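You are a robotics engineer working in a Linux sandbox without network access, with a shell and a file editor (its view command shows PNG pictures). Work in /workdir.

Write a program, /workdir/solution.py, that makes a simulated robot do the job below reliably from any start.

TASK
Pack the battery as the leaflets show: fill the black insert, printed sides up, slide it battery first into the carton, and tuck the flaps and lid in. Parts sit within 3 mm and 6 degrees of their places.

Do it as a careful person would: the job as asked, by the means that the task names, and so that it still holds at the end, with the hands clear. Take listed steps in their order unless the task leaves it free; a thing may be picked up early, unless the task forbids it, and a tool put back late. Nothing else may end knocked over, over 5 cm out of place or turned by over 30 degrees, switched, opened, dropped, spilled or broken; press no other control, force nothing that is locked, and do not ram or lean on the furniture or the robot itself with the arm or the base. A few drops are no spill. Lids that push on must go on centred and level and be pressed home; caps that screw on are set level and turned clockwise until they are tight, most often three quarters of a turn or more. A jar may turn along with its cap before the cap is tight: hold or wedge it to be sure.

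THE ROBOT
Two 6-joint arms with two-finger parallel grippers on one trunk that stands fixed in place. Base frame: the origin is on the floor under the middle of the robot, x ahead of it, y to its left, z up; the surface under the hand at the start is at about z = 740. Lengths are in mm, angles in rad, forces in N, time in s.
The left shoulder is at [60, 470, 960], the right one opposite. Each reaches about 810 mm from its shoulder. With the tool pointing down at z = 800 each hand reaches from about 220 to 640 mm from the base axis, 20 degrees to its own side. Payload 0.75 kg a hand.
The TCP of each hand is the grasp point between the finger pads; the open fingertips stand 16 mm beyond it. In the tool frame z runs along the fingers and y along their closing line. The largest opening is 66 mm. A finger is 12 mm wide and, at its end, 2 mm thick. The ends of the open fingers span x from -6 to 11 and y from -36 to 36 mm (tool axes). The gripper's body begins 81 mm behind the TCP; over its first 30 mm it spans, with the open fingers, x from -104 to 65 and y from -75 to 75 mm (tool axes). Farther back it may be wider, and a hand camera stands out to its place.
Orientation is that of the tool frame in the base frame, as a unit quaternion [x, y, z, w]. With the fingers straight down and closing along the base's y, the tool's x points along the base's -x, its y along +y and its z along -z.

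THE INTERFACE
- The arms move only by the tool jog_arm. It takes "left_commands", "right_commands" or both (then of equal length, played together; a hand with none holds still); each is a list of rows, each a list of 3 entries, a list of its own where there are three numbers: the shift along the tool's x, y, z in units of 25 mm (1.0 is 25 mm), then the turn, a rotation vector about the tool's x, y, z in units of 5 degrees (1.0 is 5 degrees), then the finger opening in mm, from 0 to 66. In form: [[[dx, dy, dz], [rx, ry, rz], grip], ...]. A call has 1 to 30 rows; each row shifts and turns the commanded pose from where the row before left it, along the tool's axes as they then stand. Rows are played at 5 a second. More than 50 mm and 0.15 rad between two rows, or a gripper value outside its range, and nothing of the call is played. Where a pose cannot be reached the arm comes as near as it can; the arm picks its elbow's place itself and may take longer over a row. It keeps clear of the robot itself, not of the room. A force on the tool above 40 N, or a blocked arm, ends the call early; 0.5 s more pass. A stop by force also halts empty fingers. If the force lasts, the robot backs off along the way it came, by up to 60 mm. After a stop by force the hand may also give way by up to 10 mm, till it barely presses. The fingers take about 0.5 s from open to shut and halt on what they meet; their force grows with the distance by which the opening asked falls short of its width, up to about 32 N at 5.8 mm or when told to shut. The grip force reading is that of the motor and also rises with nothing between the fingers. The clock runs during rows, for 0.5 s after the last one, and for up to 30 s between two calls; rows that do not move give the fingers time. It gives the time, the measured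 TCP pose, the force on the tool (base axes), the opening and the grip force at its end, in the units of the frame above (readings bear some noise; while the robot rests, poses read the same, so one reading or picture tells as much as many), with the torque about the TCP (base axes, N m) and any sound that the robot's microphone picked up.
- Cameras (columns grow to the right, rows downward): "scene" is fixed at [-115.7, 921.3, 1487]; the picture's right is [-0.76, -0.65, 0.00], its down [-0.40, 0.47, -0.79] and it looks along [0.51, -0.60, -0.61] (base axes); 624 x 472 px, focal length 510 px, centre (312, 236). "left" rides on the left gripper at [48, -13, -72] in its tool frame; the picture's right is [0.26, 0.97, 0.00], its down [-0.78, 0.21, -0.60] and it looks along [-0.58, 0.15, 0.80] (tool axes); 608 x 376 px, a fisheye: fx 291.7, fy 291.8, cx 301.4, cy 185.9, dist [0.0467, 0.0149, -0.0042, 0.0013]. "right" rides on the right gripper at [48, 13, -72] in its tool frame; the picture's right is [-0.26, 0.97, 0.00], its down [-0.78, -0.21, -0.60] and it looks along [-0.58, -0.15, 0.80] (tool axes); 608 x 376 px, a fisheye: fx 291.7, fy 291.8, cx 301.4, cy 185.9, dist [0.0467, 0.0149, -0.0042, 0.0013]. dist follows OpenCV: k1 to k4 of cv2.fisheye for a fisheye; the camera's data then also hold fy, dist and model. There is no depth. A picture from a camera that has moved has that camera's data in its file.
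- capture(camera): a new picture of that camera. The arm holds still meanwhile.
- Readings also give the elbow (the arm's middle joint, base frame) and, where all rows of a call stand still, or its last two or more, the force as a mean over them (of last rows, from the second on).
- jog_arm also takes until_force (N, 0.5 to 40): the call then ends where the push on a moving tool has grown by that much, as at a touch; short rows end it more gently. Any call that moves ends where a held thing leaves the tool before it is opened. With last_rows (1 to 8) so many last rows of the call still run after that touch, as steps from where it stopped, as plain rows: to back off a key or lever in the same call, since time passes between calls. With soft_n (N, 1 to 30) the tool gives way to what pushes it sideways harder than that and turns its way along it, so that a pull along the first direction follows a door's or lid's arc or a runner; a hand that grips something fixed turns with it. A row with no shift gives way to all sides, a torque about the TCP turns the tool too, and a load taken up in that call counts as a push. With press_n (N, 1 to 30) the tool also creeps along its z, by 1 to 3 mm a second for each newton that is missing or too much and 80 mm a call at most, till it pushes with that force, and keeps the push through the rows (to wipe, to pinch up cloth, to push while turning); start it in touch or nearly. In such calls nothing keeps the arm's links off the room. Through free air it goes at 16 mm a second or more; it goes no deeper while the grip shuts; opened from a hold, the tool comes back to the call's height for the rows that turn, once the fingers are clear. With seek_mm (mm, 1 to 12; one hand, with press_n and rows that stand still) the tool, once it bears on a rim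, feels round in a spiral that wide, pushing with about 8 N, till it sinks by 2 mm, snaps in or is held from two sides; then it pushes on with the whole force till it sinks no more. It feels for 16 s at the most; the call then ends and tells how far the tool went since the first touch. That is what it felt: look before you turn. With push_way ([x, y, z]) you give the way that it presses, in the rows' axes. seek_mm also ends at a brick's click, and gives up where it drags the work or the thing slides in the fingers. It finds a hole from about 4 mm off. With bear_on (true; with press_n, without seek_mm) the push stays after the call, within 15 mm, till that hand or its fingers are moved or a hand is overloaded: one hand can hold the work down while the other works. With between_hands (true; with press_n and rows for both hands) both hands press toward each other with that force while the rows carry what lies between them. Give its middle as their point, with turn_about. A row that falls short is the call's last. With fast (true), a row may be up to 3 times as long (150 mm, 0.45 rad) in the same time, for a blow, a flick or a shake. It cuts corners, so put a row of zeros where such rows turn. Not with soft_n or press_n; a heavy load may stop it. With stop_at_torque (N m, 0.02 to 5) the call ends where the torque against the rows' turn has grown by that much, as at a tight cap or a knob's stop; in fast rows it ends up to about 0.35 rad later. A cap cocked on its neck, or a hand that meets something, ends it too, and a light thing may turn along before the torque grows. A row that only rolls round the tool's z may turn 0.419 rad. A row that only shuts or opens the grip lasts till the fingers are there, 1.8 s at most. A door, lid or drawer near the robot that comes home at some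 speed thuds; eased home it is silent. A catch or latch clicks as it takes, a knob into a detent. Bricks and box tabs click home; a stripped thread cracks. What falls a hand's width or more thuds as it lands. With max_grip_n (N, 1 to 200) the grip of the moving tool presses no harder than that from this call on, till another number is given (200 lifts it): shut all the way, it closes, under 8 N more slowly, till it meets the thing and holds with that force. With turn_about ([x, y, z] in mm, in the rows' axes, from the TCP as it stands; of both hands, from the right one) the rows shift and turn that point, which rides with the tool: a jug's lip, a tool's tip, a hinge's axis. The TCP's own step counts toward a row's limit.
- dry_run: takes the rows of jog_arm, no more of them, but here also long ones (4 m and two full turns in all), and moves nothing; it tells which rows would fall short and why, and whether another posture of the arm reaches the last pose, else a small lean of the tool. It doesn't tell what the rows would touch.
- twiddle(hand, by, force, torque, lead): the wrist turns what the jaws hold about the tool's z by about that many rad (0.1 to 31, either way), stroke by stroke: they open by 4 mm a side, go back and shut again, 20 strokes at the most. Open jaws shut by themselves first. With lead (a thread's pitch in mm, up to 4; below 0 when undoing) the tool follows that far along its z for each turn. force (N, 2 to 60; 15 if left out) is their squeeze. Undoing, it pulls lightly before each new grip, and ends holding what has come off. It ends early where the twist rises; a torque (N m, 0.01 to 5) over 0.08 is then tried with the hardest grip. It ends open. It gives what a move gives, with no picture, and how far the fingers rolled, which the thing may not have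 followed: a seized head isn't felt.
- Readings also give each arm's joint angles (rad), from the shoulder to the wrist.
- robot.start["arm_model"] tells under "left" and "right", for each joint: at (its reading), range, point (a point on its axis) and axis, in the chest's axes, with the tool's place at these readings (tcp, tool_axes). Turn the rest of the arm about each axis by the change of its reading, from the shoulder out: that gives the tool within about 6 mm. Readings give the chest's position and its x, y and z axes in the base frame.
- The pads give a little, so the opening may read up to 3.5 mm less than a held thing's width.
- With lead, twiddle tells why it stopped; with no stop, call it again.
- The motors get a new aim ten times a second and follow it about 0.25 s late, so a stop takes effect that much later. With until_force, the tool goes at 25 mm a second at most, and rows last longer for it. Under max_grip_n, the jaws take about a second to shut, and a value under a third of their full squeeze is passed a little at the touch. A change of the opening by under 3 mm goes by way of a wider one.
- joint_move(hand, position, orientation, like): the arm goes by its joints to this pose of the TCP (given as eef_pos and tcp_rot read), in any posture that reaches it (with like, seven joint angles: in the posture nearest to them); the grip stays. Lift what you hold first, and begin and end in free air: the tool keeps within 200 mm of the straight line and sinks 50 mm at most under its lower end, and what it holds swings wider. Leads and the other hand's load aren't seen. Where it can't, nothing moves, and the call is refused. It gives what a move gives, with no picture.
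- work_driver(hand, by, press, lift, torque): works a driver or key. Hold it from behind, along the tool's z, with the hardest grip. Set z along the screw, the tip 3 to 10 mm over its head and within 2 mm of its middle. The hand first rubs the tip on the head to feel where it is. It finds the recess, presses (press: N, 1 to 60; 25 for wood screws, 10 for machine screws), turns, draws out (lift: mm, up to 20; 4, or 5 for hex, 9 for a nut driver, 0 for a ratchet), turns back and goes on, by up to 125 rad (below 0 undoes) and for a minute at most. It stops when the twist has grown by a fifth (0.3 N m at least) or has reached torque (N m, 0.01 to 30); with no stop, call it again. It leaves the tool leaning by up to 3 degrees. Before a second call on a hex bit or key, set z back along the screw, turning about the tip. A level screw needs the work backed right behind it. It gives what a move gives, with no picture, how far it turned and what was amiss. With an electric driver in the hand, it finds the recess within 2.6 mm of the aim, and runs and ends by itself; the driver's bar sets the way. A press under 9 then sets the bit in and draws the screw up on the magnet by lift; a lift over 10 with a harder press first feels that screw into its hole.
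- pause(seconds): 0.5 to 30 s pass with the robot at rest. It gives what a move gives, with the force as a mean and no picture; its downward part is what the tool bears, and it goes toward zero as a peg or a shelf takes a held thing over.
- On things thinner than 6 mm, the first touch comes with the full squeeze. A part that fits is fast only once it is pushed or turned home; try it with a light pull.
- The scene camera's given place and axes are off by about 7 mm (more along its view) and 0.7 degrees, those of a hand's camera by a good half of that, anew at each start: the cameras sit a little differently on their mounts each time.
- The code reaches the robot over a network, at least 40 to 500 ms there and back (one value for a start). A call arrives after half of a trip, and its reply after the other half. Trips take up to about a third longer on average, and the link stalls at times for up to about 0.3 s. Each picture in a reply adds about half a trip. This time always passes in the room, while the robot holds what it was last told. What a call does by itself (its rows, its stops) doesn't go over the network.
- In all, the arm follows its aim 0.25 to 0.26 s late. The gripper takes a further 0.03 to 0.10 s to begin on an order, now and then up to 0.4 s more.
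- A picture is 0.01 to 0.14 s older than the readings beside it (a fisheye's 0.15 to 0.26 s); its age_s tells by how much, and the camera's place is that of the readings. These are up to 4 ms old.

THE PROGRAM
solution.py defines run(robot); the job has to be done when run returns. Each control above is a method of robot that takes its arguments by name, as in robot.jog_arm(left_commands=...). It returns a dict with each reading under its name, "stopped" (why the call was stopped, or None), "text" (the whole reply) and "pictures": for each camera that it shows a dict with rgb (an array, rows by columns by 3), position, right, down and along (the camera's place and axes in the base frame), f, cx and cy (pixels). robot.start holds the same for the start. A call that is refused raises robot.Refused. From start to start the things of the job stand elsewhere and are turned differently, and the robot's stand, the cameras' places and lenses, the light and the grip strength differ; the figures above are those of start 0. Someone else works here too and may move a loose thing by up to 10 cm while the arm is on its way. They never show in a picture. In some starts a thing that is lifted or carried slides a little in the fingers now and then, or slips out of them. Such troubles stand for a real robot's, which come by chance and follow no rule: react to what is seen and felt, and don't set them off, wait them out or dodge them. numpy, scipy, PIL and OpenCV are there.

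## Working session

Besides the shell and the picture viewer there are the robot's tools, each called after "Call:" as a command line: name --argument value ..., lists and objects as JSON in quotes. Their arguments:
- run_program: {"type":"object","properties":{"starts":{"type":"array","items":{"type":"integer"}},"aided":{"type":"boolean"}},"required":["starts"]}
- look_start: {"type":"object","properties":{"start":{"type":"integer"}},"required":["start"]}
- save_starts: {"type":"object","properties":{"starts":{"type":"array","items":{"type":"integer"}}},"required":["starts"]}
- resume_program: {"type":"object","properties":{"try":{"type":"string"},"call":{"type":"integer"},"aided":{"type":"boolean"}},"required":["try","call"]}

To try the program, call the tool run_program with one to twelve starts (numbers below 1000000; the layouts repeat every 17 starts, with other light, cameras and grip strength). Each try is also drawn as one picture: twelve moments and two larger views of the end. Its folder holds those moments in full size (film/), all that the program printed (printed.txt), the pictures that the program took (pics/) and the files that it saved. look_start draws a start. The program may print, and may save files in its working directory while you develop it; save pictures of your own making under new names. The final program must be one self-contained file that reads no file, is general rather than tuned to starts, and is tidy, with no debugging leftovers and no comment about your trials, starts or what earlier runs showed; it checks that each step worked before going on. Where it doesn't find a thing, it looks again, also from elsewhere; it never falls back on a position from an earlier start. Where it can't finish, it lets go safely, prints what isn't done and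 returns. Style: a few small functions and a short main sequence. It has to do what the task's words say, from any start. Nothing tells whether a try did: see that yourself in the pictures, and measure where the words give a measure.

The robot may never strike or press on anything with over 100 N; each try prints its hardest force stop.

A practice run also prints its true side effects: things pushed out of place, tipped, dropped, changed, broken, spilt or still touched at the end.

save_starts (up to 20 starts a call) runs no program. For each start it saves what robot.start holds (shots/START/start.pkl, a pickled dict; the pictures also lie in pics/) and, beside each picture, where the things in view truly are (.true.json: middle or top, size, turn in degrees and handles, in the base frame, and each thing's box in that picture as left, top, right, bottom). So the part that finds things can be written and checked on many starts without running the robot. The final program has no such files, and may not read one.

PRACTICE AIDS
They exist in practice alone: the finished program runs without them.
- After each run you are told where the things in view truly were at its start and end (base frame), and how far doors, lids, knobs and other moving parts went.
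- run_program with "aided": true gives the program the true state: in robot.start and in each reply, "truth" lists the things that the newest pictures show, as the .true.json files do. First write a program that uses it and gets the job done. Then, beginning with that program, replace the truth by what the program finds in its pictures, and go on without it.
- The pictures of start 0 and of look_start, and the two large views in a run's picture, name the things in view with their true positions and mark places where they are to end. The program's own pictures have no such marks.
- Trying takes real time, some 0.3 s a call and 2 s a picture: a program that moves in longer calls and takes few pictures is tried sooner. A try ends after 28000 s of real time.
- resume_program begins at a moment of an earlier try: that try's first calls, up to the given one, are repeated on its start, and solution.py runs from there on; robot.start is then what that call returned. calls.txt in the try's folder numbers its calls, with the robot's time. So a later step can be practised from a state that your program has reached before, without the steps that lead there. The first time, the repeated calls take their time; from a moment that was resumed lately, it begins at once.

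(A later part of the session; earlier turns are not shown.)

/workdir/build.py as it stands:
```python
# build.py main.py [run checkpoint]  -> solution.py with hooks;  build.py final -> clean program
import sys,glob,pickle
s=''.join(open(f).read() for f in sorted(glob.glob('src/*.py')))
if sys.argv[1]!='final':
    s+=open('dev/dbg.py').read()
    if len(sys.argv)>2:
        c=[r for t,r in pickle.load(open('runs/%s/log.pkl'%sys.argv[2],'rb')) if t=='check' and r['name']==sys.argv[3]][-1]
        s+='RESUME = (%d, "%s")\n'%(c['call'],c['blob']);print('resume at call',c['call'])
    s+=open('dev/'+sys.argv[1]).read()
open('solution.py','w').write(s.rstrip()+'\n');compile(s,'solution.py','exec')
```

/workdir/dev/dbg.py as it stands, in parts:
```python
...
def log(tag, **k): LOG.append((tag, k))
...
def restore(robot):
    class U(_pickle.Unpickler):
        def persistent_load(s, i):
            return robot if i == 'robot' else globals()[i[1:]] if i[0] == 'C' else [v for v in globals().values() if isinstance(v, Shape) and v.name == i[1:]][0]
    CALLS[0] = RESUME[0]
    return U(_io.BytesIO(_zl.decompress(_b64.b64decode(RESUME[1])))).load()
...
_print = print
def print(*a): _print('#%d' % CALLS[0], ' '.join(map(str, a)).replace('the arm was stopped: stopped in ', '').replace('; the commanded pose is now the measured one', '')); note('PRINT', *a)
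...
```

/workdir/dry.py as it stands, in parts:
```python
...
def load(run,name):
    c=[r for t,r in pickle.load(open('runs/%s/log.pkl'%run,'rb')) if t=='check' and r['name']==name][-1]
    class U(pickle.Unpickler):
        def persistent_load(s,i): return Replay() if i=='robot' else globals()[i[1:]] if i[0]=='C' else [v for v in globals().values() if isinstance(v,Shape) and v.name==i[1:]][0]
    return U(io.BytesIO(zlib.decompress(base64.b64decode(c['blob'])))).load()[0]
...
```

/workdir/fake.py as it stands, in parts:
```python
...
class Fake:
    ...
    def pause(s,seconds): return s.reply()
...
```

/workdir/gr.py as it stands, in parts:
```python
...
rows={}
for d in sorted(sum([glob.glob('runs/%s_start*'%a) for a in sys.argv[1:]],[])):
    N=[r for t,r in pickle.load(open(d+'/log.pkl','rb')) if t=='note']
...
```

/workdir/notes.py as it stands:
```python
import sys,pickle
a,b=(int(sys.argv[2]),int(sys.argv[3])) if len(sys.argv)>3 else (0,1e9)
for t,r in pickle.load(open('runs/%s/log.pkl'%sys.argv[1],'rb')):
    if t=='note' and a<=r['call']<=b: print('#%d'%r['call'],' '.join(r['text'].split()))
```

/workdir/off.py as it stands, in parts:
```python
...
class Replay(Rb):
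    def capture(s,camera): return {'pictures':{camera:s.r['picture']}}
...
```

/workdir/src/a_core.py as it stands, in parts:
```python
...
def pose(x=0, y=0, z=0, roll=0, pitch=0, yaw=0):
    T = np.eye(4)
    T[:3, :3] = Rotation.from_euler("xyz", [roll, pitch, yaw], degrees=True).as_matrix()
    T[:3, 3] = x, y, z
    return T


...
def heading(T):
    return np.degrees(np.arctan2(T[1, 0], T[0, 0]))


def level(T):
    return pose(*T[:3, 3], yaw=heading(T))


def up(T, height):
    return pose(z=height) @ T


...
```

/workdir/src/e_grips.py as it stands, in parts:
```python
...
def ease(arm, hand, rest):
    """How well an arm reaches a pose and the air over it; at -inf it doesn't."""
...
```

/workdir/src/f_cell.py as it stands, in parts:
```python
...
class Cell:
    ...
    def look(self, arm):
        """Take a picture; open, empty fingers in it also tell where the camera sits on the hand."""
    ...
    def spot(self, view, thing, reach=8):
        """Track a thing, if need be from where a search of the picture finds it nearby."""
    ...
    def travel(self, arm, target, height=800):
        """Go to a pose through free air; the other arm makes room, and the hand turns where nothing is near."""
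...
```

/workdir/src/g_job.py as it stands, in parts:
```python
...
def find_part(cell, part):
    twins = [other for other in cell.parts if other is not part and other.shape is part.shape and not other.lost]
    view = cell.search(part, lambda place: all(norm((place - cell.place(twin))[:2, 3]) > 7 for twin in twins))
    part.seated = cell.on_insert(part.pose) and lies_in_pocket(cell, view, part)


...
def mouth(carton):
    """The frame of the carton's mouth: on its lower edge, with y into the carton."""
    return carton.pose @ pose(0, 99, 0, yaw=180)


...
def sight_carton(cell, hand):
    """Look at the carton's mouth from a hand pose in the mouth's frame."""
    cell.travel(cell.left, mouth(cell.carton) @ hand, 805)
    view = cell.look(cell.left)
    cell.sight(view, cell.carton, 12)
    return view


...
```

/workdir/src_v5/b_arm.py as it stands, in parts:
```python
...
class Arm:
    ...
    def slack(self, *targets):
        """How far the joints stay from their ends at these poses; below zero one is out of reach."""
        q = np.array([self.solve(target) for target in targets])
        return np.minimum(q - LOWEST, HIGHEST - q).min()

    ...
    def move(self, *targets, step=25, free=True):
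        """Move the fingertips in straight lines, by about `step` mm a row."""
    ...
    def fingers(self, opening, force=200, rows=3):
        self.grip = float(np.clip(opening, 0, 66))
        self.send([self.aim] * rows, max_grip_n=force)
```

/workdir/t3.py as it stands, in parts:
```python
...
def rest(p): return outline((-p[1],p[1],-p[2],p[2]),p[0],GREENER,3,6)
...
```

View /workdir/runs/063_start54/film.png

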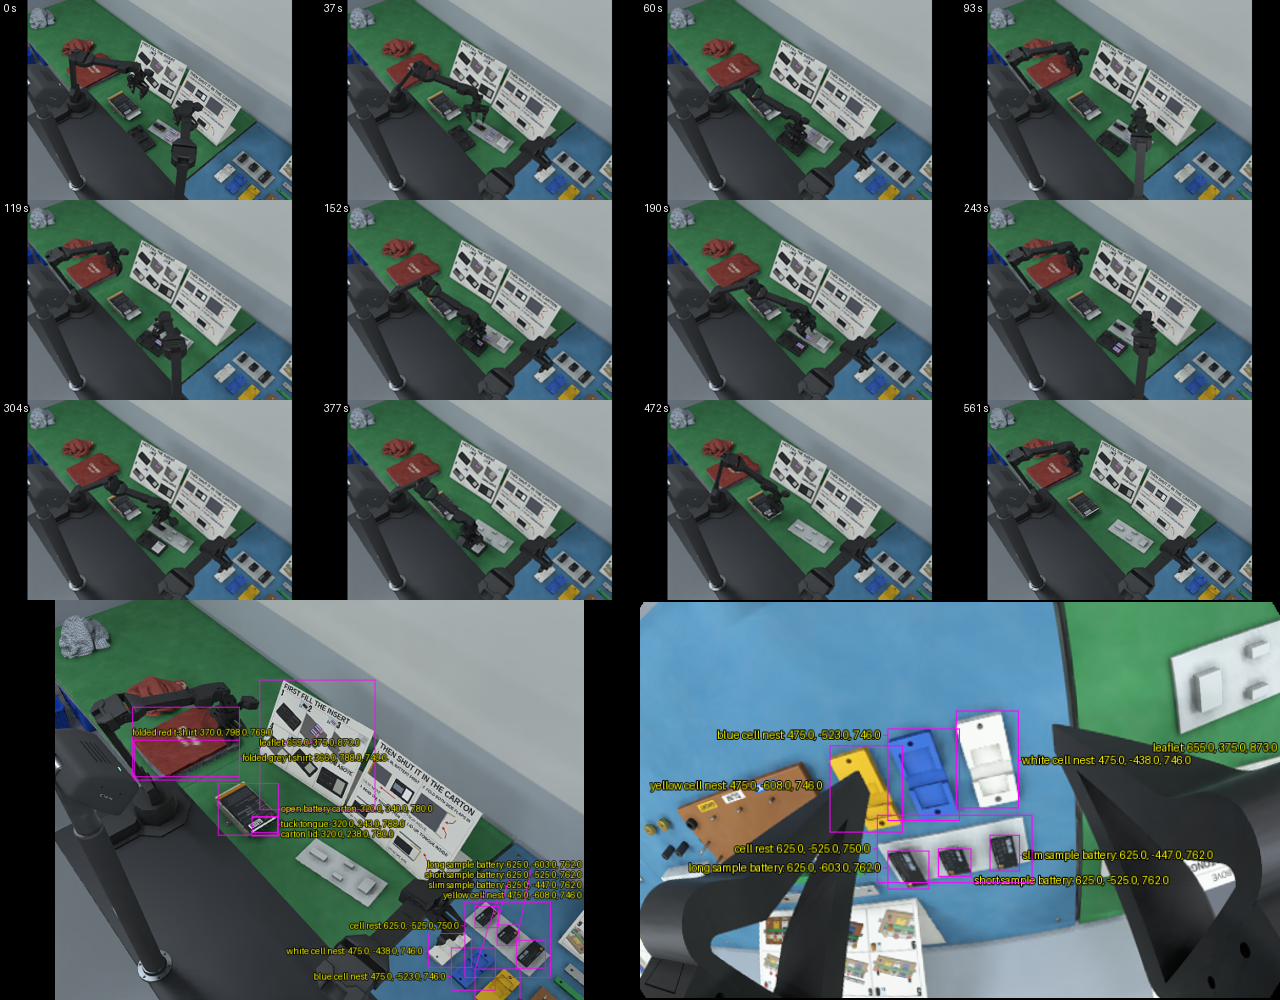

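```bash
cd /workdir && cat > ver.py <<'EOF'
# ver.py run [first count] -> v/a.png : full insert, flaps, lid of each try
import sys,glob,cv2,numpy as np
runs=sorted(glob.glob('runs/%s_start*'%sys.argv[1]),key=lambda r:int(r.split('start')[1]))
if len(sys.argv)>2: runs=runs[int(sys.argv[2]):][:int(sys.argv[3])]
rows=[]
for r in runs:
    P=sorted(glob.glob(r+'/pics/*.png'),key=lambda p:int(p.split('/')[-1].split('_')[0]))
    row=[]
    for i,box in ((-15,(100,0,520,260)),(-12,(100,0,520,260)),(-3,(150,40,470,238)),(-1,(150,40,470,238))):
        im=cv2.imread(P[i]);x0,y0,x1,y1=box
        im=cv2.resize(im[y0:y1,x0:x1],(350,217),interpolation=cv2.INTER_CUBIC)
        cv2.putText(im,r.split('start')[1]+' '+P[i].split('/')[-1][:-4],(4,14),0,.45,(0,255,255),1);row.append(im)
    rows.append(np.hstack(row))
cv2.imwrite('v/a.png',np.vstack(rows))
EOF
python3 ver.py 063 0 5
```

```text
(no output)
```

View /workdir/v/a.png

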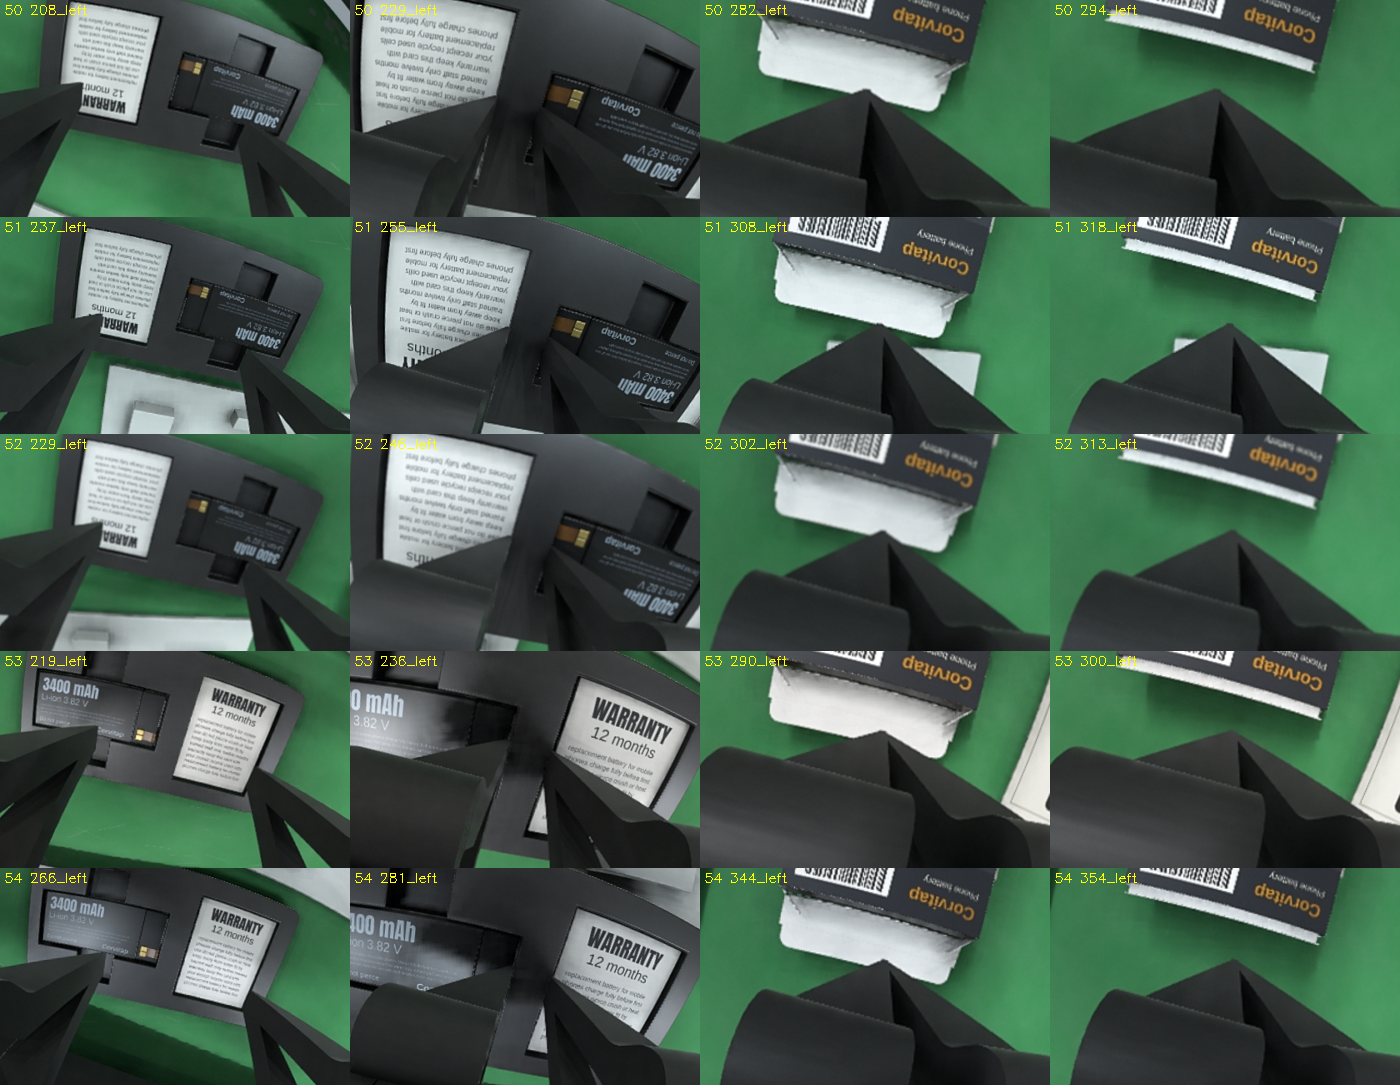

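```bash
cd /workdir && python3 ver.py 063 5 5
```

```text
(no output)
```

View /workdir/v/a.png

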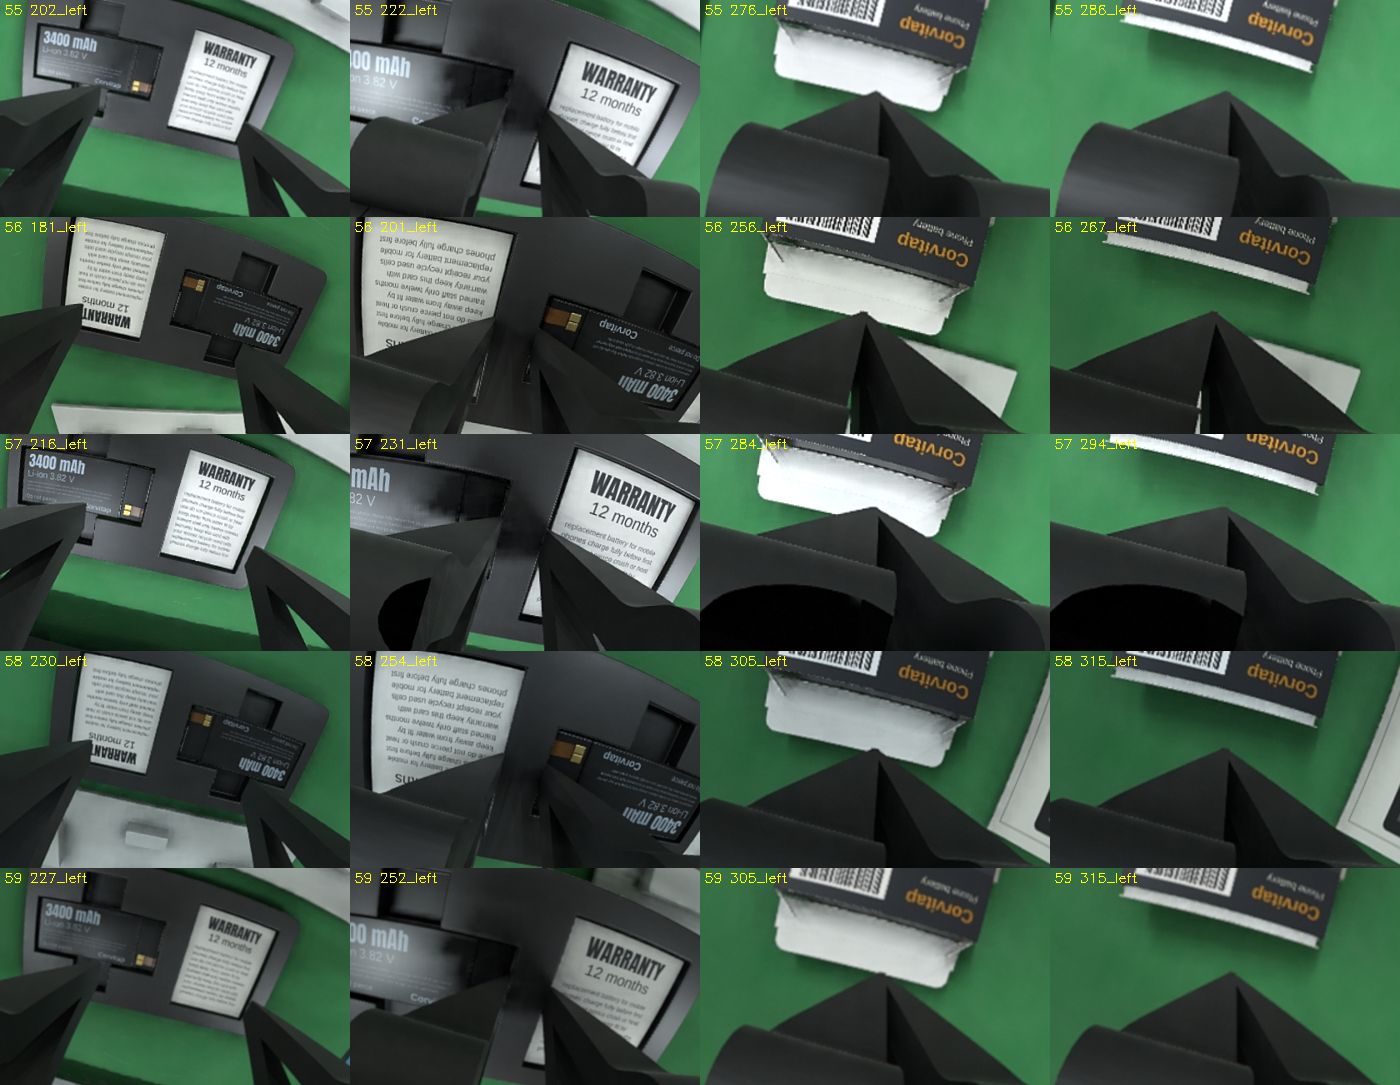

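```bash
cd /workdir && cat dev/dbg.py | head -120; ls dev; ls runs | sed 's/_start.*//' | uniq -c | awk '{printf "%s:%s ",$2,$1}'
```

```text
# ================= development hooks
import pickle as _pickle, time as _time
np.set_printoptions(precision=2, suppress=True, linewidth=200)
LOG = []
def log(tag, **k): LOG.append((tag, k))
def dump(): _pickle.dump(LOG, open('log.pkl', 'wb'))
_follow = Arm.follow
def _f(self, path, *a, **k):
    q0 = self.q; trim = self.trim.copy()
    try: _follow(self, path, *a, **k)
    finally: log('follow', side=self.side, q0=q0, path=np.array(path)[-3:], n=len(path), aim=self.aim, q=self.q, trim=trim, free=(a[0] if a else k.get('free', True)), load=self.load is not None, call=CALLS[0])
Arm.follow = _f
CALLS = [0]; TRUTH = {}; LAST = {}
class Spy:
    def __init__(s, robot):
        s.r = robot; s.start = robot.start; s.Refused = robot.Refused; s.take(robot.start)
    def take(s, r):
        seen = {}
        for t in r.get('truth') or []: seen.setdefault(t['name'], []).append(t)
        TRUTH.update(seen); LAST['r'] = r
    def __getattr__(s, name):
        def call(**k):
            CALLS[0] += 1
            r = getattr(s.r, name)(**k); s.take(r)
            if name != 'capture':
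                extra = [l for l in r['text'].split('\n') if 'reach' in l or not any(l.startswith(w) for w in ('time', 'left', 'right', 'chest', 'stop'))]
                if extra or r['stopped']: note(name, (r['stopped'] or '')[:75], extra)
                log('call', name=name, call=CALLS[0], text=r['text'])
            return r
        return call
def snap(arm, tag=''):
    r = arm.robot.capture(camera=arm.side)
    log('pic', what=tag, side=arm.side, picture=r['pictures'][arm.side], q=arm.q, width=arm.width, truth=r.get('truth'), call=CALLS[0], offsets=arm.offsets)


import base64 as _b64, zlib as _zl, io as _io
RESUME = None
class _P(_pickle.Pickler):
    def persistent_id(s, o):
        if isinstance(o, Spy): return 'robot'
        if isinstance(o, Shape): return 'S' + o.name
        for n in ('LEVEL', 'ASTRAY', 'TIPPED'):
            if o is globals()[n]: return 'C' + n
        if isinstance(o, type) and o.__name__ in ('Cell', 'Arm', 'Thing', 'Belief', 'Job'): return 'C' + o.__name__
def checkpoint(tag, *state):
    f = _io.BytesIO(); _P(f).dump(state); log('check', name=tag, call=CALLS[0], blob=_b64.b64encode(_zl.compress(f.getvalue())).decode()); print('checkpoint', tag, CALLS[0])
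def restore(robot):
    class U(_pickle.Unpickler):
        def persistent_load(s, i):
            return robot if i == 'robot' else globals()[i[1:]] if i[0] == 'C' else [v for v in globals().values() if isinstance(v, Shape) and v.name == i[1:]][0]
    CALLS[0] = RESUME[0]
    return U(_io.BytesIO(_zl.decompress(_b64.b64decode(RESUME[1])))).load()
def guarded(f):
    def run(robot):
        try: f(Spy(robot))
        finally: dump()
    return run
_look = Cell.look
def _l(self, arm, *a, **k):
    v = _look(self, arm, *a, **k)
    log('pic', what=TAG[0], side=arm.side, picture=v.lens, q=arm.q, width=arm.width, truth=LAST['r'].get('truth'), call=CALLS[0], offsets=arm.offsets, camera=arm.camera, hand=arm.pose)
    return v
Cell.look = _l; TAG = ['']
def angles():
    T = LAST['r'].get('truth') or []
    f = lambda n: ' '.join('%.0f' % t['now'] for t in sorted([t for t in T if t['name'] == n], key=lambda t: t['pivot'][0]))
    return 'flaps %s lid %s tongue %s' % (f('dust flap'), f('carton lid'), f('tuck tongue'))

NAMES = {'insert': 'pocket insert', 'parts rest': 'parts rest', 'strip pack': 'adhesive strip pack', 'booklet': 'warranty booklet', 'battery': 'replacement battery', 'carton': 'open battery carton'}
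NOTES = []
def note(*a):
    s = ' '.join(str(v) for v in a); log('note', text=s, call=CALLS[0])
    if VERBOSE: print('#%d' % CALLS[0], s)
VERBOSE = False
def eul(T): return np.r_[T[:3, 3], Rotation.from_matrix(T[:3, :3]).as_euler('xyz', degrees=True)]
_align = View.align
def _a(self, T, edges, *a):
    r = _align(self, T, edges, *a); LAST['T'] = T @ motion(r[1])
    *_, way, shows = self.feel_edges(LAST['T'], edges, 2); LAST['fit'] = (r[1], r[0], (shows & (abs(way) < 1.3)).sum(), shows.sum()); return r
View.align = _a
_track = Cell.track
def _t(self, view, thing, *a, **k):
    ok = _track(self, view, thing, *a, **k); f = LAST['fit']
    if f[3] > 20: note('track', view.arm.side[0], thing.shape.name, ok, '%.2f %d/%d' % f[1:], f[0])
    log('fit', call=CALLS[0], shape=thing.shape.name, T=LAST['T'], ok=ok)
    return ok
Cell.track = _t
_hold = Cell.check_hold
def _h(self, arm, *a):
    try: return _hold(self, arm, *a)
    finally:
        f = LAST['fit']; log('fit', call=CALLS[0], shape=arm.load.shape.name, T=LAST['T'], ok=True)
        note('hold', arm.load.shape.name, 'w %.1f' % arm.width, '%.2f %d/%d' % f[1:], f[0], 'hand', eul(inv(arm.hold)))
Cell.check_hold = _h
_grasp = Cell.grasp
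def _gr(self, thing, *a):
    TAG[0] = thing.shape.name[:3]; arm = _grasp(self, thing, *a)
    note('GRASP', arm.side, thing.shape.name, 'level' if thing.doubt is LEVEL else 'astray', eul(thing.pose), 'grip', eul(thing.grips_tried[-1]), 'got', eul(inv(arm.hold))[:3]); return arm
Cell.grasp = _gr
_adopt = Cell.adopt
def _ad(self, view, thing, place):
    r = _adopt(self, view, thing, place)
    if thing.lost: note('ADOPT', thing.shape.name, r, eul(place), '->', eul(thing.pose), 'level' if thing.doubt is LEVEL else 'astray')
    return r
Cell.adopt = _ad
_letgo = Cell.let_go
def _lg(self):
    _letgo(self); N['trouble'] = N.get('trouble', 0) + 1; checkpoint_quiet('trouble%d' % N['trouble'], self)
Cell.let_go = _lg; N = {}
_fill = fill
def fill(cell, part): checkpoint_quiet('fill%d' % cell.parts.index(part), cell); _fill(cell, part)
_start = bring_to_mouth
def bring_to_mouth(cell): checkpoint_quiet('start_insert', cell); return _start(cell)
_tail = take_tail
def take_tail(cell): checkpoint_quiet('take_tail', cell); return _tail(cell)
_settle = Arm.settle
def _s(self, target, *a, **k):
    n = CALLS[0]; _settle(self, target, *a, **k); note('settle', CALLS[0] - n, (self.pose - target)[:3, 3], between(target, self.pose)[3:])
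base0.py
base1.py
dbg.py
e1.py
e2.py
e3.py
e4.py
edge0.py
kin.py
p1.py
p2.py
p3.py
p4.py
p5.py
r1.py
r2.py
r3.py
r4.py
v1.py
x1.py
x2.py
x3.py
x4.py
x5.py
y1.py
y2.py
y3.py
y4.py
y5.py
y6.py
y7.py
z1.py
z2.py
002:1 003:1 004:3 005:2 006:2 007:3 008:2 009:3 010:1 011:1 012:1 013:1 014:1 015:1 016:1 017:1 018:1 019:8 020:2 021:1 022:1 023:1 024:1 025:1 026:1 027:1 028:1 029:6 030:4 031:10 032:8 033:1 034:1 035:1 036:6 037:1 038:1 039:1 040:1 041:1 042:1 043:1 044:1 045:1 046:8 047:10 048:1 049:8 050:1 051:1 052:1 053:1 054:1 055:1 056:1 057:1 058:1 059:1 060:1 061:1 062:8 063:10 
```

```bash
cd /workdir && cat > lid.py <<'EOF'
import glob,pickle,sys
for r in sorted(glob.glob('runs/*/log.pkl')):
    try: L=pickle.load(open(r,'rb'))
    except Exception as e: continue
    seq=[]
    for t,d in L:
        tr=d.get('truth') if isinstance(d,dict) else None
        if not tr: continue
        a={}
        for o in tr:
            n=o.get('name','')
            if n in('carton lid','tuck tongue'):
                a[n[:3]]=o
        if a: seq.append(a)
    if seq and len(sys.argv)>1: print(seq[-1]);break
EOF
python3 lid.py 1; cat trh.py
```

```text
{'tuc': {'name': 'tuck tongue', 'centre': [370.0, 316.0, 768.0], 'handles': [[370.0, 311.0, 768.0]], 'moves': 'turns', 'axis': [1.0, 0.0, 0.0], 'pivot': [370.0, 323.0, 768.0], 'now': 80.0, 'shut_open': [-20.0, 90.0]}, 'car': {'name': 'carton lid', 'centre': [370.0, 331.0, 769.0], 'handles': [[370.0, 323.0, 768.0]], 'moves': 'turns', 'axis': [1.0, 0.0, 0.0], 'pivot': [370.0, 339.0, 771.0], 'now': 100.0, 'shut_open': [0.0, 175.0]}}
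# true poses of the job's things whenever they change: trh.py run from to
import sys,pickle
last={}
for t,r in pickle.load(open('runs/%s/log.pkl'%sys.argv[1],'rb')):
    if t=='pic' and r['truth'] and int(sys.argv[2])<=r['call']<=int(sys.argv[3]):
        for x in r['truth']:
            if x['name'] in ('pocket insert','adhesive strip pack','warranty booklet','replacement battery','open battery carton'):
                k=(x['name'],tuple(x['centre']),x.get('tilt'))
                if k not in last: last[k]=1;print(r['call'],x['name'].split()[1],x['centre'],x.get('yaw'),'tilt',x.get('tilt'),x.get('foot_top_z'))
```

```bash
cd /workdir && cat > lid.py <<'EOF'
import glob,pickle,sys
for r in sorted(glob.glob('runs/0[012]*/log.pkl'))+sorted(glob.glob('runs/047*/log.pkl'))[:3]:
    try: L=pickle.load(open(r,'rb'))
    except Exception as e: continue
    seq=[]
    for t,d in L:
        tr=d.get('truth') if isinstance(d,dict) else None
        if not tr: continue
        g=lambda n:'/'.join('%.0f'%o['now'] for o in tr if o['name']==n) or '-'
        s='L%s,T%s,F%s'%(g('carton lid'),g('tuck tongue'),g('dust flap'))
        if g('carton lid') not in('-','100') or g('tuck tongue') not in ('-','80'):
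            if not seq or seq[-1]!=s: seq.append(s)
    if seq: print(r[5:-8],' '.join(seq)[:600])
EOF
python3 lid.py; sed -n 120,200p dev/dbg.py | cut -c1-200; ls v pics | head -50
```

```text
010_start5 L63,T61,F43/38 L64,T-25,F19/19 L81,T-25,F34/34
011_start5 L62,T-19,F25/25
012_start5 L23,T-19,F10/10
013_start5 L22,T-20,F10
020_start0 L112,T84,F105
024_start0 L103,T80,F105 L175,T80,F105
028_start0 L85,T-25,F39 L11,T-7,F-
029_start6 L85,T77,F105/105
047_start20 L11,T-7,F6
047_start21 L12,T-8,F-
047_start23 L12,T-7,F6
    n = CALLS[0]; _settle(self, target, *a, **k); note('settle', CALLS[0] - n, (self.pose - target)[:3, 3], between(target, self.pose)[3:])
Arm.settle = _s
_fingers = Arm.fingers
def _g(self, *a, **k):
    p = self.pose; _fingers(self, *a, **k); note('fingers', a, 'w %.1f' % self.width, (self.pose - p)[:3, 3], 'F', LAST['r'].get(self.side + '_grasp_force'))
Arm.fingers = _g
_persist = persist
def persist(cell, step, tries):
    TAG[0] = step.__name__[:5]; checkpoint_quiet(step.__name__, cell)
    return _persist(cell, step, tries)
def checkpoint_quiet(tag, *state):
    f = _io.BytesIO(); _P(f).dump(state); log('check', name=tag, call=CALLS[0], blob=_b64.b64encode(_zl.compress(f.getvalue())).decode())
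_misfit = lies_in_pocket
def lies_in_pocket(cell, view, part):
    r = _misfit(cell, view, part); note('misfit', part.shape.name, r, LAST['fit'][0], '%.2f %d/%d' % LAST['fit'][1:]); log('fit', call=CALLS[0], shape=part.shape.name, T=LAST['T'], ok=r); return r
_band = white_band
def white_band(cell):
    r = _band(cell); note('band', r); return r
_slide = slide_in
def slide_in(cell, arm, depth):
    n = CALLS[0]; r = _slide(cell, arm, depth); note('slide', depth, CALLS[0] - n, eul(inv(entry(cell.carton, depth, 2.4)) @ arm.pose @ arm.hold)); return r
_print = print
def print(*a): _print('#%d' % CALLS[0], ' '.join(map(str, a)).replace('the arm was stopped: stopped in ', '').replace('; the commanded pose is now the measured one', '')); note('PRINT', *a)
def truth(robot, tag=''):
    T = robot.capture(camera='scene')['truth'] + robot.capture(camera='left')['truth']
    d = {t['name']: t for t in T}
    _print(tag, *['%s %s y%s t%s z%s' % (n.split()[-1], d[n]['centre'], d[n]['yaw'], d[n]['tilt'], d[n]['foot_top_z']) for n in ('pocket insert', 'open battery carton') if n in d])
def contents(robot, tag=''):
    T = robot.capture(camera='scene')['truth'] + robot.capture(camera='left')['truth']
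    T = list({(t['name'], tuple(t['centre'])): t for t in T if t['name'] in ('pocket insert', 'adhesive strip pack', 'warranty booklet', 'replacement battery')}.values())
    i = [t for t in T if t['name'] == 'pocket insert'][0]; P = inv(pose(*i['centre'][:2], i['centre'][2] - 7, yaw=i['yaw']))
    _print(tag, 'insert', i['centre'], i['yaw'], i['tilt'], *['| %s %s y%d t%d' % (t['name'].split()[1][:4], apply(P, t['centre']).round(), t['yaw'] - i['yaw'], t['tilt']) for t in T if t is not i])
pics:

v:
a.png
b.png
det.pkl
fing.pkl
left.png
obs.pkl
right.png
scene.png
```

```bash
cd /workdir && python3 - <<'EOF'
import glob,pickle,collections
C=collections.Counter()
for r in sorted(glob.glob('runs/047*/log.pkl')):
    for t,d in pickle.load(open(r,'rb')):
        if t=='call':
            for l in d['text'].split('\n'):
                if not any(l.startswith(w) for w in ('time','left','right','chest')): C[''.join(c for c in l if not c.isdigit())[:120]]+=1
print(C.most_common(12))
EOF
cat dev/y7.py | head -40; python3 notes.py 047_start20 | tail -12 | cut -c1-160; ls runs/003*/ runs/003*/pics | head -30
```

```text
[('heard: thud', 31), ('heard: thud, thud', 6), ('stopped in row  (left hand): the held thing left the tool; the commanded pose is now the measured one', 2), ('heard: thud, thud, thud', 2), ('heard: thud, thud, thud, thud', 1)]
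@guarded
def run(robot):
    c, parts = restore(robot); carton = c.carton; start_insert(c); push_home(c); checkpoint("home", c, parts)
    L = c.left; M = sight_carton(c, pose(0, -15, 45, pitch=25, yaw=-90))
    def say(t, T=np.eye(4)): print(t, (inv(M) @ L.pose @ inv(T))[:3, 3], angles(), LAST['r'].get('left_wrist_force'))
    H = pose(pitch=20, yaw=-90) @ pose(4.8, 0, 0)
    L.fingers(0)
    for s in (1, -1):
        L.move(M @ pose(s * 68, -9, 35) @ H); c.track(c.look(L), carton); M = mouth(carton)
        L.move(M @ pose(s * 68, -9, 8) @ H, step=6)
        L.move(*[M @ pose(s * x, y, 8) @ H for x, y in ((58, -9), (50, -8), (44, -5), (43, 0), (43, 3))], step=5, free=False)
        c.look(L); say('held', H)
        L.move(M @ pose(s * 38, -20, 10) @ H, M @ pose(s * 10, -20, 45) @ H, step=8); c.look(L); say('off', H)
    L.fingers(40); H = pose(roll=45) @ pose(0, 20, 0)
    L.move(M @ pose(0, -42, 35) @ H); print(c.track(c.look(L), carton)); M = mouth(carton)
    checkpoint('flaps', c, carton)
    def go(*P): L.move(*[M @ pose(0, y, z) @ H for y, z in P], step=4, free=False)
    L.move(M @ pose(0, -42, -8) @ H)
    go((-26, -7), (-25, 0), (-23, 7), (-19, 13), (-14, 15), (-11, 13), (-9, 11)); say('bent', H)
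    go((-26, 14), (-26, -5)); c.look(L); say('back', H)
    checkpoint('bent', c, carton)
    for p in ((-14, -4), (-13, 1), (-11.5, 5), (-9.5, 7.5), (-7.5, 9), (-5, 10), (4, 10)):
        go(p); say('shut', H)
    go((-12, 10)); say('off', H)
    robot.pause(seconds=10); say('later', H)
    L.move(M @ pose(0, -15, 45, pitch=25, yaw=-90)); c.look(L); say('end')
#244 fingers (66,) w 66.0 [-0.33 0.28 0.03] F 0.1
#251 track l carton True 0.89 118/129 [-0.51 0.06 -0.29 -0. 0.12 -0.35]
#253 jog_arm ['heard: thud']
#256 track l carton True 0.95 150/155 [ 0.55 0.02 -0.24 0.03 0.09 0.13]
#258 jog_arm ['heard: thud']
#261 track l carton True 1.00 112/112 [ 0.66 -0.36 0.08 0.02 0.05 0.24]
#263 track l carton True 0.97 225/229 [ 1.37 -0.61 0.14 -0.22 -0.21 0.63]
#265 jog_arm ['heard: thud']
#267 jog_arm ['heard: thud, thud']
#270 track l carton True 1.00 113/113 [-1.25 -0.2 -0.11 0.01 0.06 -0.28]
#270 band (np.float64(-5.5), np.float64(-0.25))
#271 PRINT The battery is packed.
runs/003_start12/:
calls.txt
film.png
log.pkl
printed.txt
solution.pyls: cannot access 'runs/003*/pics': No such file or directory
```

```bash
cd /workdir && cat > dev/x6.py <<'EOF'
def ang(robot, tag):
    T = robot.capture(camera='scene')['truth'] + robot.capture(camera='left')['truth']
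    f = lambda n: sorted({(t['pivot'][0], t['now']) for t in T if t['name'] == n})
    _print(tag, 'flaps', [a for _, a in f('dust flap')], 'lid', [a for _, a in f('carton lid')], 'tongue', [a for _, a in f('tuck tongue')], LAST['r'].get('left_wrist_force'))
@guarded
def run(robot):
    cell, = restore(robot)
    arm, finger = cell.left, pose(roll=38) @ pose(0, 29, 0)
    ang(robot, 'start')
    arm.grip = 58
    sight_carton(cell, pose(0, -40, 35) @ finger)
    at = mouth(cell.carton)
    def go(*P, step=4):
        arm.move(*[at @ pose(0, y, z) @ finger for y, z in P], step=step, free=False)
        ang(robot, str(P[-1]) + ' ' + str((inv(at) @ arm.pose @ inv(finger))[1:3, 3]))
    arm.move(at @ pose(0, -40, -8) @ finger, step=8)
    for p in ((-26, -7), (-25, 0), (-23, 7), (-19, 13), (-14, 15), (-11, 13), (-9, 11)): go(p)
    go((-27, 14)); go((-27, -5))
    for p in ((-14, -4), (-13, 1), (-11.5, 5), (-9.5, 7.5), (-7.5, 9), (-5, 10), (7, 10)): go(p)
    go((-18, 10))
    robot.pause(seconds=20); ang(robot, 'after 20 s')
    go((7, 10)); robot.pause(seconds=30); go((-18, 10), step=1)
    go((7, 16)); go((-18, 16))
    arm.move(at @ pose(0, -22, 35) @ finger, step=8)
    arm.grip = 66
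    for y in (-150, 100):
        h = pose(400, cell.rest.pose[1, 3] + 250 + y, 960, yaw=180, pitch=-20)
        if arm.slack(h) > 0: cell.travel(arm, h); cell.look(arm)
EOF
python3 build.py x6.py 047_start20 tuck_lid
```

```text
resume at call 261
```

Call:
resume_program --try "047_start20" --call 261 --aided true

```text
start 20: the program ran to its end; ended at 672 s after 76 calls; force stops 0; side effects: none; picture: runs/064_start20/film.png
truly, at the start (base frame, mm): pocket insert middle [255.0, 59.0, 747.0], turned -95.0 degrees; replacement battery middle [392.0, 47.0, 762.0], turned -79.0 degrees; warranty booklet middle [430.0, -139.0, 761.0], turned -79.0 degrees; adhesive strip pack middle [383.0, -57.0, 761.0], turned -79.0 degrees; adhesive strip pack middle [441.0, -45.0, 761.0], turned -79.0 degrees; open battery carton middle [320.0, 340.0, 780.0], turned 180.0 degrees; parts rest middle [410.0, -41.0, 750.0], turned -79.0 degrees; dust flap middle [264.0, 232.0, 781.0], turned to 105.0 degrees (shut 0.0, open 150.0); tuck tongue middle [320.0, 216.0, 768.0], turned to 80.0 degrees (shut -20.0, open 90.0); carton lid middle [320.0, 231.0, 769.0], turned to 100.0 degrees (shut 0.0, open 175.0); dust flap middle [376.0, 232.0, 781.0], turned to 105.0 degrees (shut 0.0, open 150.0); leaflet middle [672.0, -74.0, 873.0], turned -90.0 degrees; white cell nest middle [475.0, -438.0, 746.0], turned -90.0 degrees
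truly, at the end (base frame, mm): open battery carton middle [319.0, 340.0, 780.0], turned 180.0 degrees; tuck tongue middle [319.0, 244.0, 788.0], turned to -7.2 degrees (shut -20.0, open 90.0); carton lid middle [319.0, 238.0, 780.0], turned to 11.2 degrees (shut 0.0, open 175.0); leaflet middle [655.0, 375.0, 873.0], turned -82.0 degrees; white cell nest middle [475.0, -438.0, 746.0], turned -90.0 degrees; blue cell nest middle [475.0, -523.0, 746.0], turned -90.0 degrees; yellow cell nest middle [475.0, -608.0, 746.0], turned -90.0 degrees; slim sample battery middle [625.0, -447.0, 762.0], turned 0.0 degrees; short sample battery middle [625.0, -525.0, 762.0], turned 0.0 degrees; cell rest middle [625.0, -525.0, 750.0], turned -90.0 degrees; long sample battery middle [625.0, -603.0, 762.0], turned 0.0 degrees; parts rest middle [410.0, -41.0, 750.0], turned -79.0 degrees
truly, parts that move: dust flap turns from 0 (shut) to 150 (open) degrees: 105 at the start, -0 to 105 on the way, 2.7 at the end; tuck tongue turns from -20 (shut) to 90 (open) degrees: 80 at the start, -25 to 80.1 on the way, -7.2 at the end; carton lid turns from 0 (shut) to 175 (open) degrees: 100 at the start, -0 to 100.8 on the way, 11.2 at the end; dust flap turns from 0 (shut) to 150 (open) degrees: 105 at the start, 105 to 105 on the way, 105 at the end; dust flap turns from 0 (shut) to 150 (open) degrees: 105 at the start, 105 to 105 on the way, 105 at the end; dust flap turns from 0 (shut) to 150 (open) degrees: 105 at the start, 1.7 to 105 on the way, 1.7 at the end; dust flap turns from 0 (shut) to 150 (open) degrees: 105 at the start, -0 to 105 on the way, 5.6 at the end; dust flap turns from 0 (shut) to 150 (open) degrees: 105 at the start, 1.7 to 105 on the way, 5.6 at the end
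start flaps [42.7, 43.5] lid [100.3] tongue [80.1] None
(-26, -7) [-27.69  -7.67] flaps [43.4, 43.6] lid [100.8] tongue [80.1] None
(-25, 0) [-26.48  -0.53] flaps [43.5, 43.7] lid [95.7] tongue [59.3, 59.4] None
(-23, 7) [-23.57   6.98] flaps [43.6, 43.8] lid [85.2] tongue [46.9] None
(-19, 13) [-20.55  13.03] flaps [43.8, 43.9, 44.0] lid [70.8, 70.9] tongue [41.3, 41.4] None
(-14, 15) [-15.17  14.72] flaps [43.9, 44.1] lid [65.3] tongue [12.0] None
(-11, 13) [-12.34  12.45] flaps [32.1, 32.1] lid [72.7] tongue [-18.4] None
(-9, 11) [-11.53  12.14] flaps [28.3, 28.3] lid [74.3, 74.4] tongue [-25.0] None
(-27, 14) [-26.58  13.11] flaps [36.7, 36.7] lid [82.9] tongue [-25.0] None
(-27, -5) [-26.17  -5.47] flaps [36.7, 36.7] lid [82.9] tongue [-25.0] None
(-14, -4) [-15.44  -4.64] flaps [36.7, 36.7] lid [82.9] tongue [-25.0] None
(-13, 1) [-14.62  -0.25] flaps [26.6, 26.7, 26.6, 26.7] lid [72.5, 72.6] tongue [-24.9] None
(-11.5, 5) [-13.24   4.81] flaps [15.5, 15.5] lid [57.8] tongue [-24.7] None
(-9.5, 7.5) [-11.67   6.96] flaps [10.2, 10.2] lid [46.9] tongue [-23.8] None
(-7.5, 9) [-9.01  7.33] flaps [7.9, 7.9] lid [40.7] tongue [-22.9] None
(-5, 10) [-6.29  9.36] flaps [2.7, 2.7] lid [25.0, 25.1] tongue [-20.7] None
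(7, 10) [-1.4  10.16] flaps [1.7, 1.7] lid [-0.0] tongue [-6.6] None
(-18, 10) [-18.01  10.  ] flaps [5.5, 5.5] lid [10.9] tongue [-6.9] None
after 20 s flaps [5.5, 5.5] lid [10.9] tongue [-6.9] None
(7, 10) [-1.64 11.05] flaps [1.7, 1.7] lid [-0.0] tongue [-7.0] None
(-18, 10) [-18.28   8.08] flaps [5.5, 5.5] lid [11.1] tongue [-7.0] None
(7, 16) [-1.5  16.56] flaps [1.7, 1.7] lid [-0.0] tongue [-7.0] None
(-18, 16) [-18.55  14.98] flaps [5.6, 5.6] lid [11.2] tongue [-7.2] None
```

```bash
cd /workdir && cat rb.py && python3 rb.py 062_42 283 330 | cut -c1-200 | head -40
```

```text
# hand poses during rubs: run from to
exec(open("dry.py").read().split("PATH=[]")[0])
import sys,re
run=sys.argv[1].replace('_','_start');L=pickle.load(open('runs/%s/log.pkl'%run,'rb'));off_={};txt={}
eu=lambda T:' '.join(str(np.r_[T[:3,3].round(1),Rotation.from_matrix(T[:3,:3]).as_euler('xyz',degrees=True).round()]).split())
for t,r in L:
    if t=='pic': off_[r['side']]=r['offsets']
    if t=='call': txt[r['call']]=r['text']
    if t=='follow' and int(sys.argv[2])<=r['call']<=int(sys.argv[3]):
        s=r['side'];o=off_.get(s,0);F=re.search(s+r'_wrist_force: (.*)',txt.get(r['call'],'')) 
        print(r['call'],s[0],'n%d'%r['n'],'want',eu(links(s,r['path'][-1]+o)[-1]),'got',links(s,r['q']+o)[-1][:3,3].round(1),F and F.group(1))
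285 l n21 want [349.3 176.9 792.4 -0. 20. -89. ] got [350.3 176.8 792.7] [1.5, -1.0, -0.9]
288 l n6 want [350.2 176.7 764.1 0. 20. -89. ] got [349.6 178.4 763.9] [-2.5, 4.5, -0.3]
291 l n84 want [358.3 165.5 750.4 4. 20. -89. ] got [356.6 159.1 757.1] [0.7, -3.9, 7.1]
292 l n7 want [356.5 159.1 792.1 4. 19. -89. ] got [357.4 159.  789.5] [6.8, -8.2, -2.6]
295 l n2 want [353.8 152.8 806.8 4. 20. -89. ] got [353.  152.4 804.2] [4.5, -5.9, -1.9]
299 l n15 want [349.3 175.5 825.6 -10. 37. 175. ] got [350.  173.8 826.3] [3.3, -5.6, -1.9]
301 l n2 want [338.1 172.7 842. -10. 37. 175. ] got [337.8 172.5 842.3] [-0.3, -0.1, -0.7]
305 l n18 want [349.3 176.6 790.6 0. 20. -90. ] got [349.2 176.7 789.9] [1.9, -1.2, -0.9]
308 l n5 want [350.3 176.5 762.1 -0. 20. -89. ] got [348.7 177.7 760.6] [-2.1, 3.5, -1.2]
311 l n85 want [358.1 164.5 749. 5. 20. -88. ] got [355.5 158.5 755.2] [-1.2, -3.5, 7.3]
312 l n7 want [355.4 158.6 790.2 5. 20. -88. ] got [355.7 158.6 788.8] [3.0, -4.2, -2.7]
315 l n2 want [352.2 152.3 806.9 5. 20. -88. ] got [351.1 150.9 805.9] [-2.6, 3.4, -1.5]
319 l n7 want [347.9 179. 791.1 -0. 20. -88. ] got [347.5 177.9 792. ] [4.0, -6.0, -1.2]
322 l n6 want [349.3 178.8 762.3 -0. 19. -89. ] got [348.7 178.4 761.6] [-2.1, 2.3, -0.2]
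323 l n6 want [349.3 186.8 753.3 -0. 19. -89. ] got [350.1 181.  758.9] [2.9, -6.4, 1.8]
324 l n7 want [350.1 181. 793.9 0. 19. -89. ] got [350.1 180.3 794.3] [4.0, -4.5, -2.2]
327 l n2 want [348.9 174.8 813.2 0. 19. -89. ] got [347.8 175.7 812.9] [0.2, -2.1, -1.8]
```

```bash
cd /workdir && python3 notes.py 062_start46 | grep -E "PRINT" | cut -c1-120 | head -30; python3 trh.py 062_start46 150 440 | grep batt | grep -v " 780.0" | cut -c1-120 | head -30;  python3 notes.py 062_start46 170 260 | grep -E "ADOPT|GRASP|hold" | cut -c1-200
```

```text
#42 PRINT Trying again: DROP insert at [334. 124. 790.]
#63 PRINT Trying again: DROP strip pack at [382. 74. 780.]
#176 PRINT Trying again: DROP battery at [505. 225. 780.]
#189 PRINT Trying again: the battery had to be dragged
#203 PRINT Trying again: the battery had to be dragged
#217 PRINT Trying again: the battery had to be dragged
#229 PRINT Trying again: the battery had to be dragged
#243 PRINT Trying again: the battery had to be dragged
#256 PRINT Trying again: the battery had to be dragged
#269 PRINT Trying again: the battery had to be dragged
#283 PRINT Trying again: the battery had to be dragged
#296 PRINT Trying again: the battery had to be dragged
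#317 PRINT Trying again: the battery is not held
#330 PRINT Trying again: the battery had to be dragged
#352 PRINT Trying again: the battery is not held
#365 PRINT Trying again: the battery had to be dragged
#387 PRINT Trying again: the battery is not held
#400 PRINT Trying again: the battery had to be dragged
#418 PRINT Trying again: the battery is not held
#431 PRINT Trying again: the battery had to be dragged
#491 PRINT Trying again: DROP insert at [373. 182. 788.]
#585 PRINT The battery is packed.
155 battery [521.0, 231.0, 762.0] -92.0 tilt 0 [760.0, 765.0]
168 battery [519.0, 231.0, 770.0] -92.0 tilt 0 [767.0, 772.0]
177 battery [495.0, 226.0, 756.0] -90.0 tilt 25 [746.0, 766.0]
186 battery [490.0, 226.0, 748.0] -91.0 tilt 0 [746.0, 751.0]
200 battery [488.0, 226.0, 748.0] -91.0 tilt 0 [746.0, 751.0]
214 battery [486.0, 227.0, 748.0] -92.0 tilt 0 [746.0, 751.0]
240 battery [484.0, 229.0, 748.0] -92.0 tilt 0 [746.0, 751.0]
266 battery [483.0, 229.0, 748.0] -92.0 tilt 0 [746.0, 751.0]
293 battery [483.0, 230.0, 748.0] -92.0 tilt 0 [746.0, 751.0]
382 battery [485.0, 229.0, 748.0] -92.0 tilt 0 [746.0, 751.0]
#177 ADOPT battery True [496.79 221.27 756.18 25.65 0.19 -90.37] -> [496.79 221.31 756.54 26.19 0.4 -90.37] astray
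#190 ADOPT battery True [490.79 221.13 748.12 -0.42 0.65 -91.4 ] -> [490.76 220.93 745.36 -0. -0.01 -91.34] level
#204 ADOPT battery True [488.63 220.7 748.01 -0.43 -1.64 -91.82] -> [488.57 220.98 745.29 0. 0.02 -91.84] level
#218 ADOPT battery True [487.44 222.58 748.34 5.72 -0.3 -91.95] -> [487.5 222.58 748.68 6.73 -0.17 -91.99] astray
#230 ADOPT battery True [486.5 222.59 747.33 0.02 0.02 -91.98] -> [486.4 222.37 744.91 -0. -0.01 -91.86] level
#244 ADOPT battery True [485.27 223.83 746.94 0.39 -1. -92.25] -> [485. 224.02 744.88 -0. 0.01 -92.27] level
#257 ADOPT battery True [484.38 223.74 746.18 -0.26 1.46 -91.84] -> [484.74 223.77 744.47 0.01 0. -92.19] level
```

```bash
cd /workdir && cat > dev/x7.py <<'EOF'
@guarded
def run(robot):
    cell, = restore(robot)
    part = cell.parts[3]; arm = cell.left
    find_part(cell, part)
    def where():
        v = cell.look(arm); cell.spot(v, part, 12)
        t = [t for t in LAST['r']['truth'] if t['name'] == 'replacement battery']
        return (t[0]['centre'], t[0]['yaw'], t[0]['tilt']) if t else None
    for sign, pitch, press, step, opening in ((1, 0, 1.5, 4, 0), (-1, -10, 3, 4, 0), (1, 20, 1.5, 4, 0), (-1, 10, 8, 4, 0), (1, 10, 3, 12, 0), (-1, 10, 3, 1.5, 0), (1, 5, 3, 4, 20)):
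        best = max([pose(yaw=y) @ pose(pitch=pitch) for y in (0, 90, 180, 270)], key=lambda h: ease(arm, level(part.pose) @ pose(z=4.6) @ h, cell.rest))
        arm.grip = 66
        cell.travel(arm, up(level(part.pose) @ best, 40)); a = where()
        at = level(part.pose)
        hand = lambda x, z: at @ pose(x, 0, 4.6 + z + 4.8 * abs(np.sin(np.radians(pitch)))) @ best
        arm.fingers(opening)
        arm.move(hand(-10 - 10 * sign, 4), step=8)
        arm.move(hand(-10 - 10 * sign, -press), hand(-10 + 10 * sign, -press), step=step, free=False)
        got = (inv(at) @ arm.pose)[:3, 3]; F = LAST['r']['left_wrist_force']
        arm.move(up(arm.pose, 35), step=8); arm.fingers(66)
        _print(sign, 'pitch', pitch, 'yaw', round(heading(best)), 'press', press, 'step', step, 'open', opening, got, F, a, '->', where())
EOF
python3 build.py x7.py 062_start46 trouble4
```

```text
resume at call 189
```

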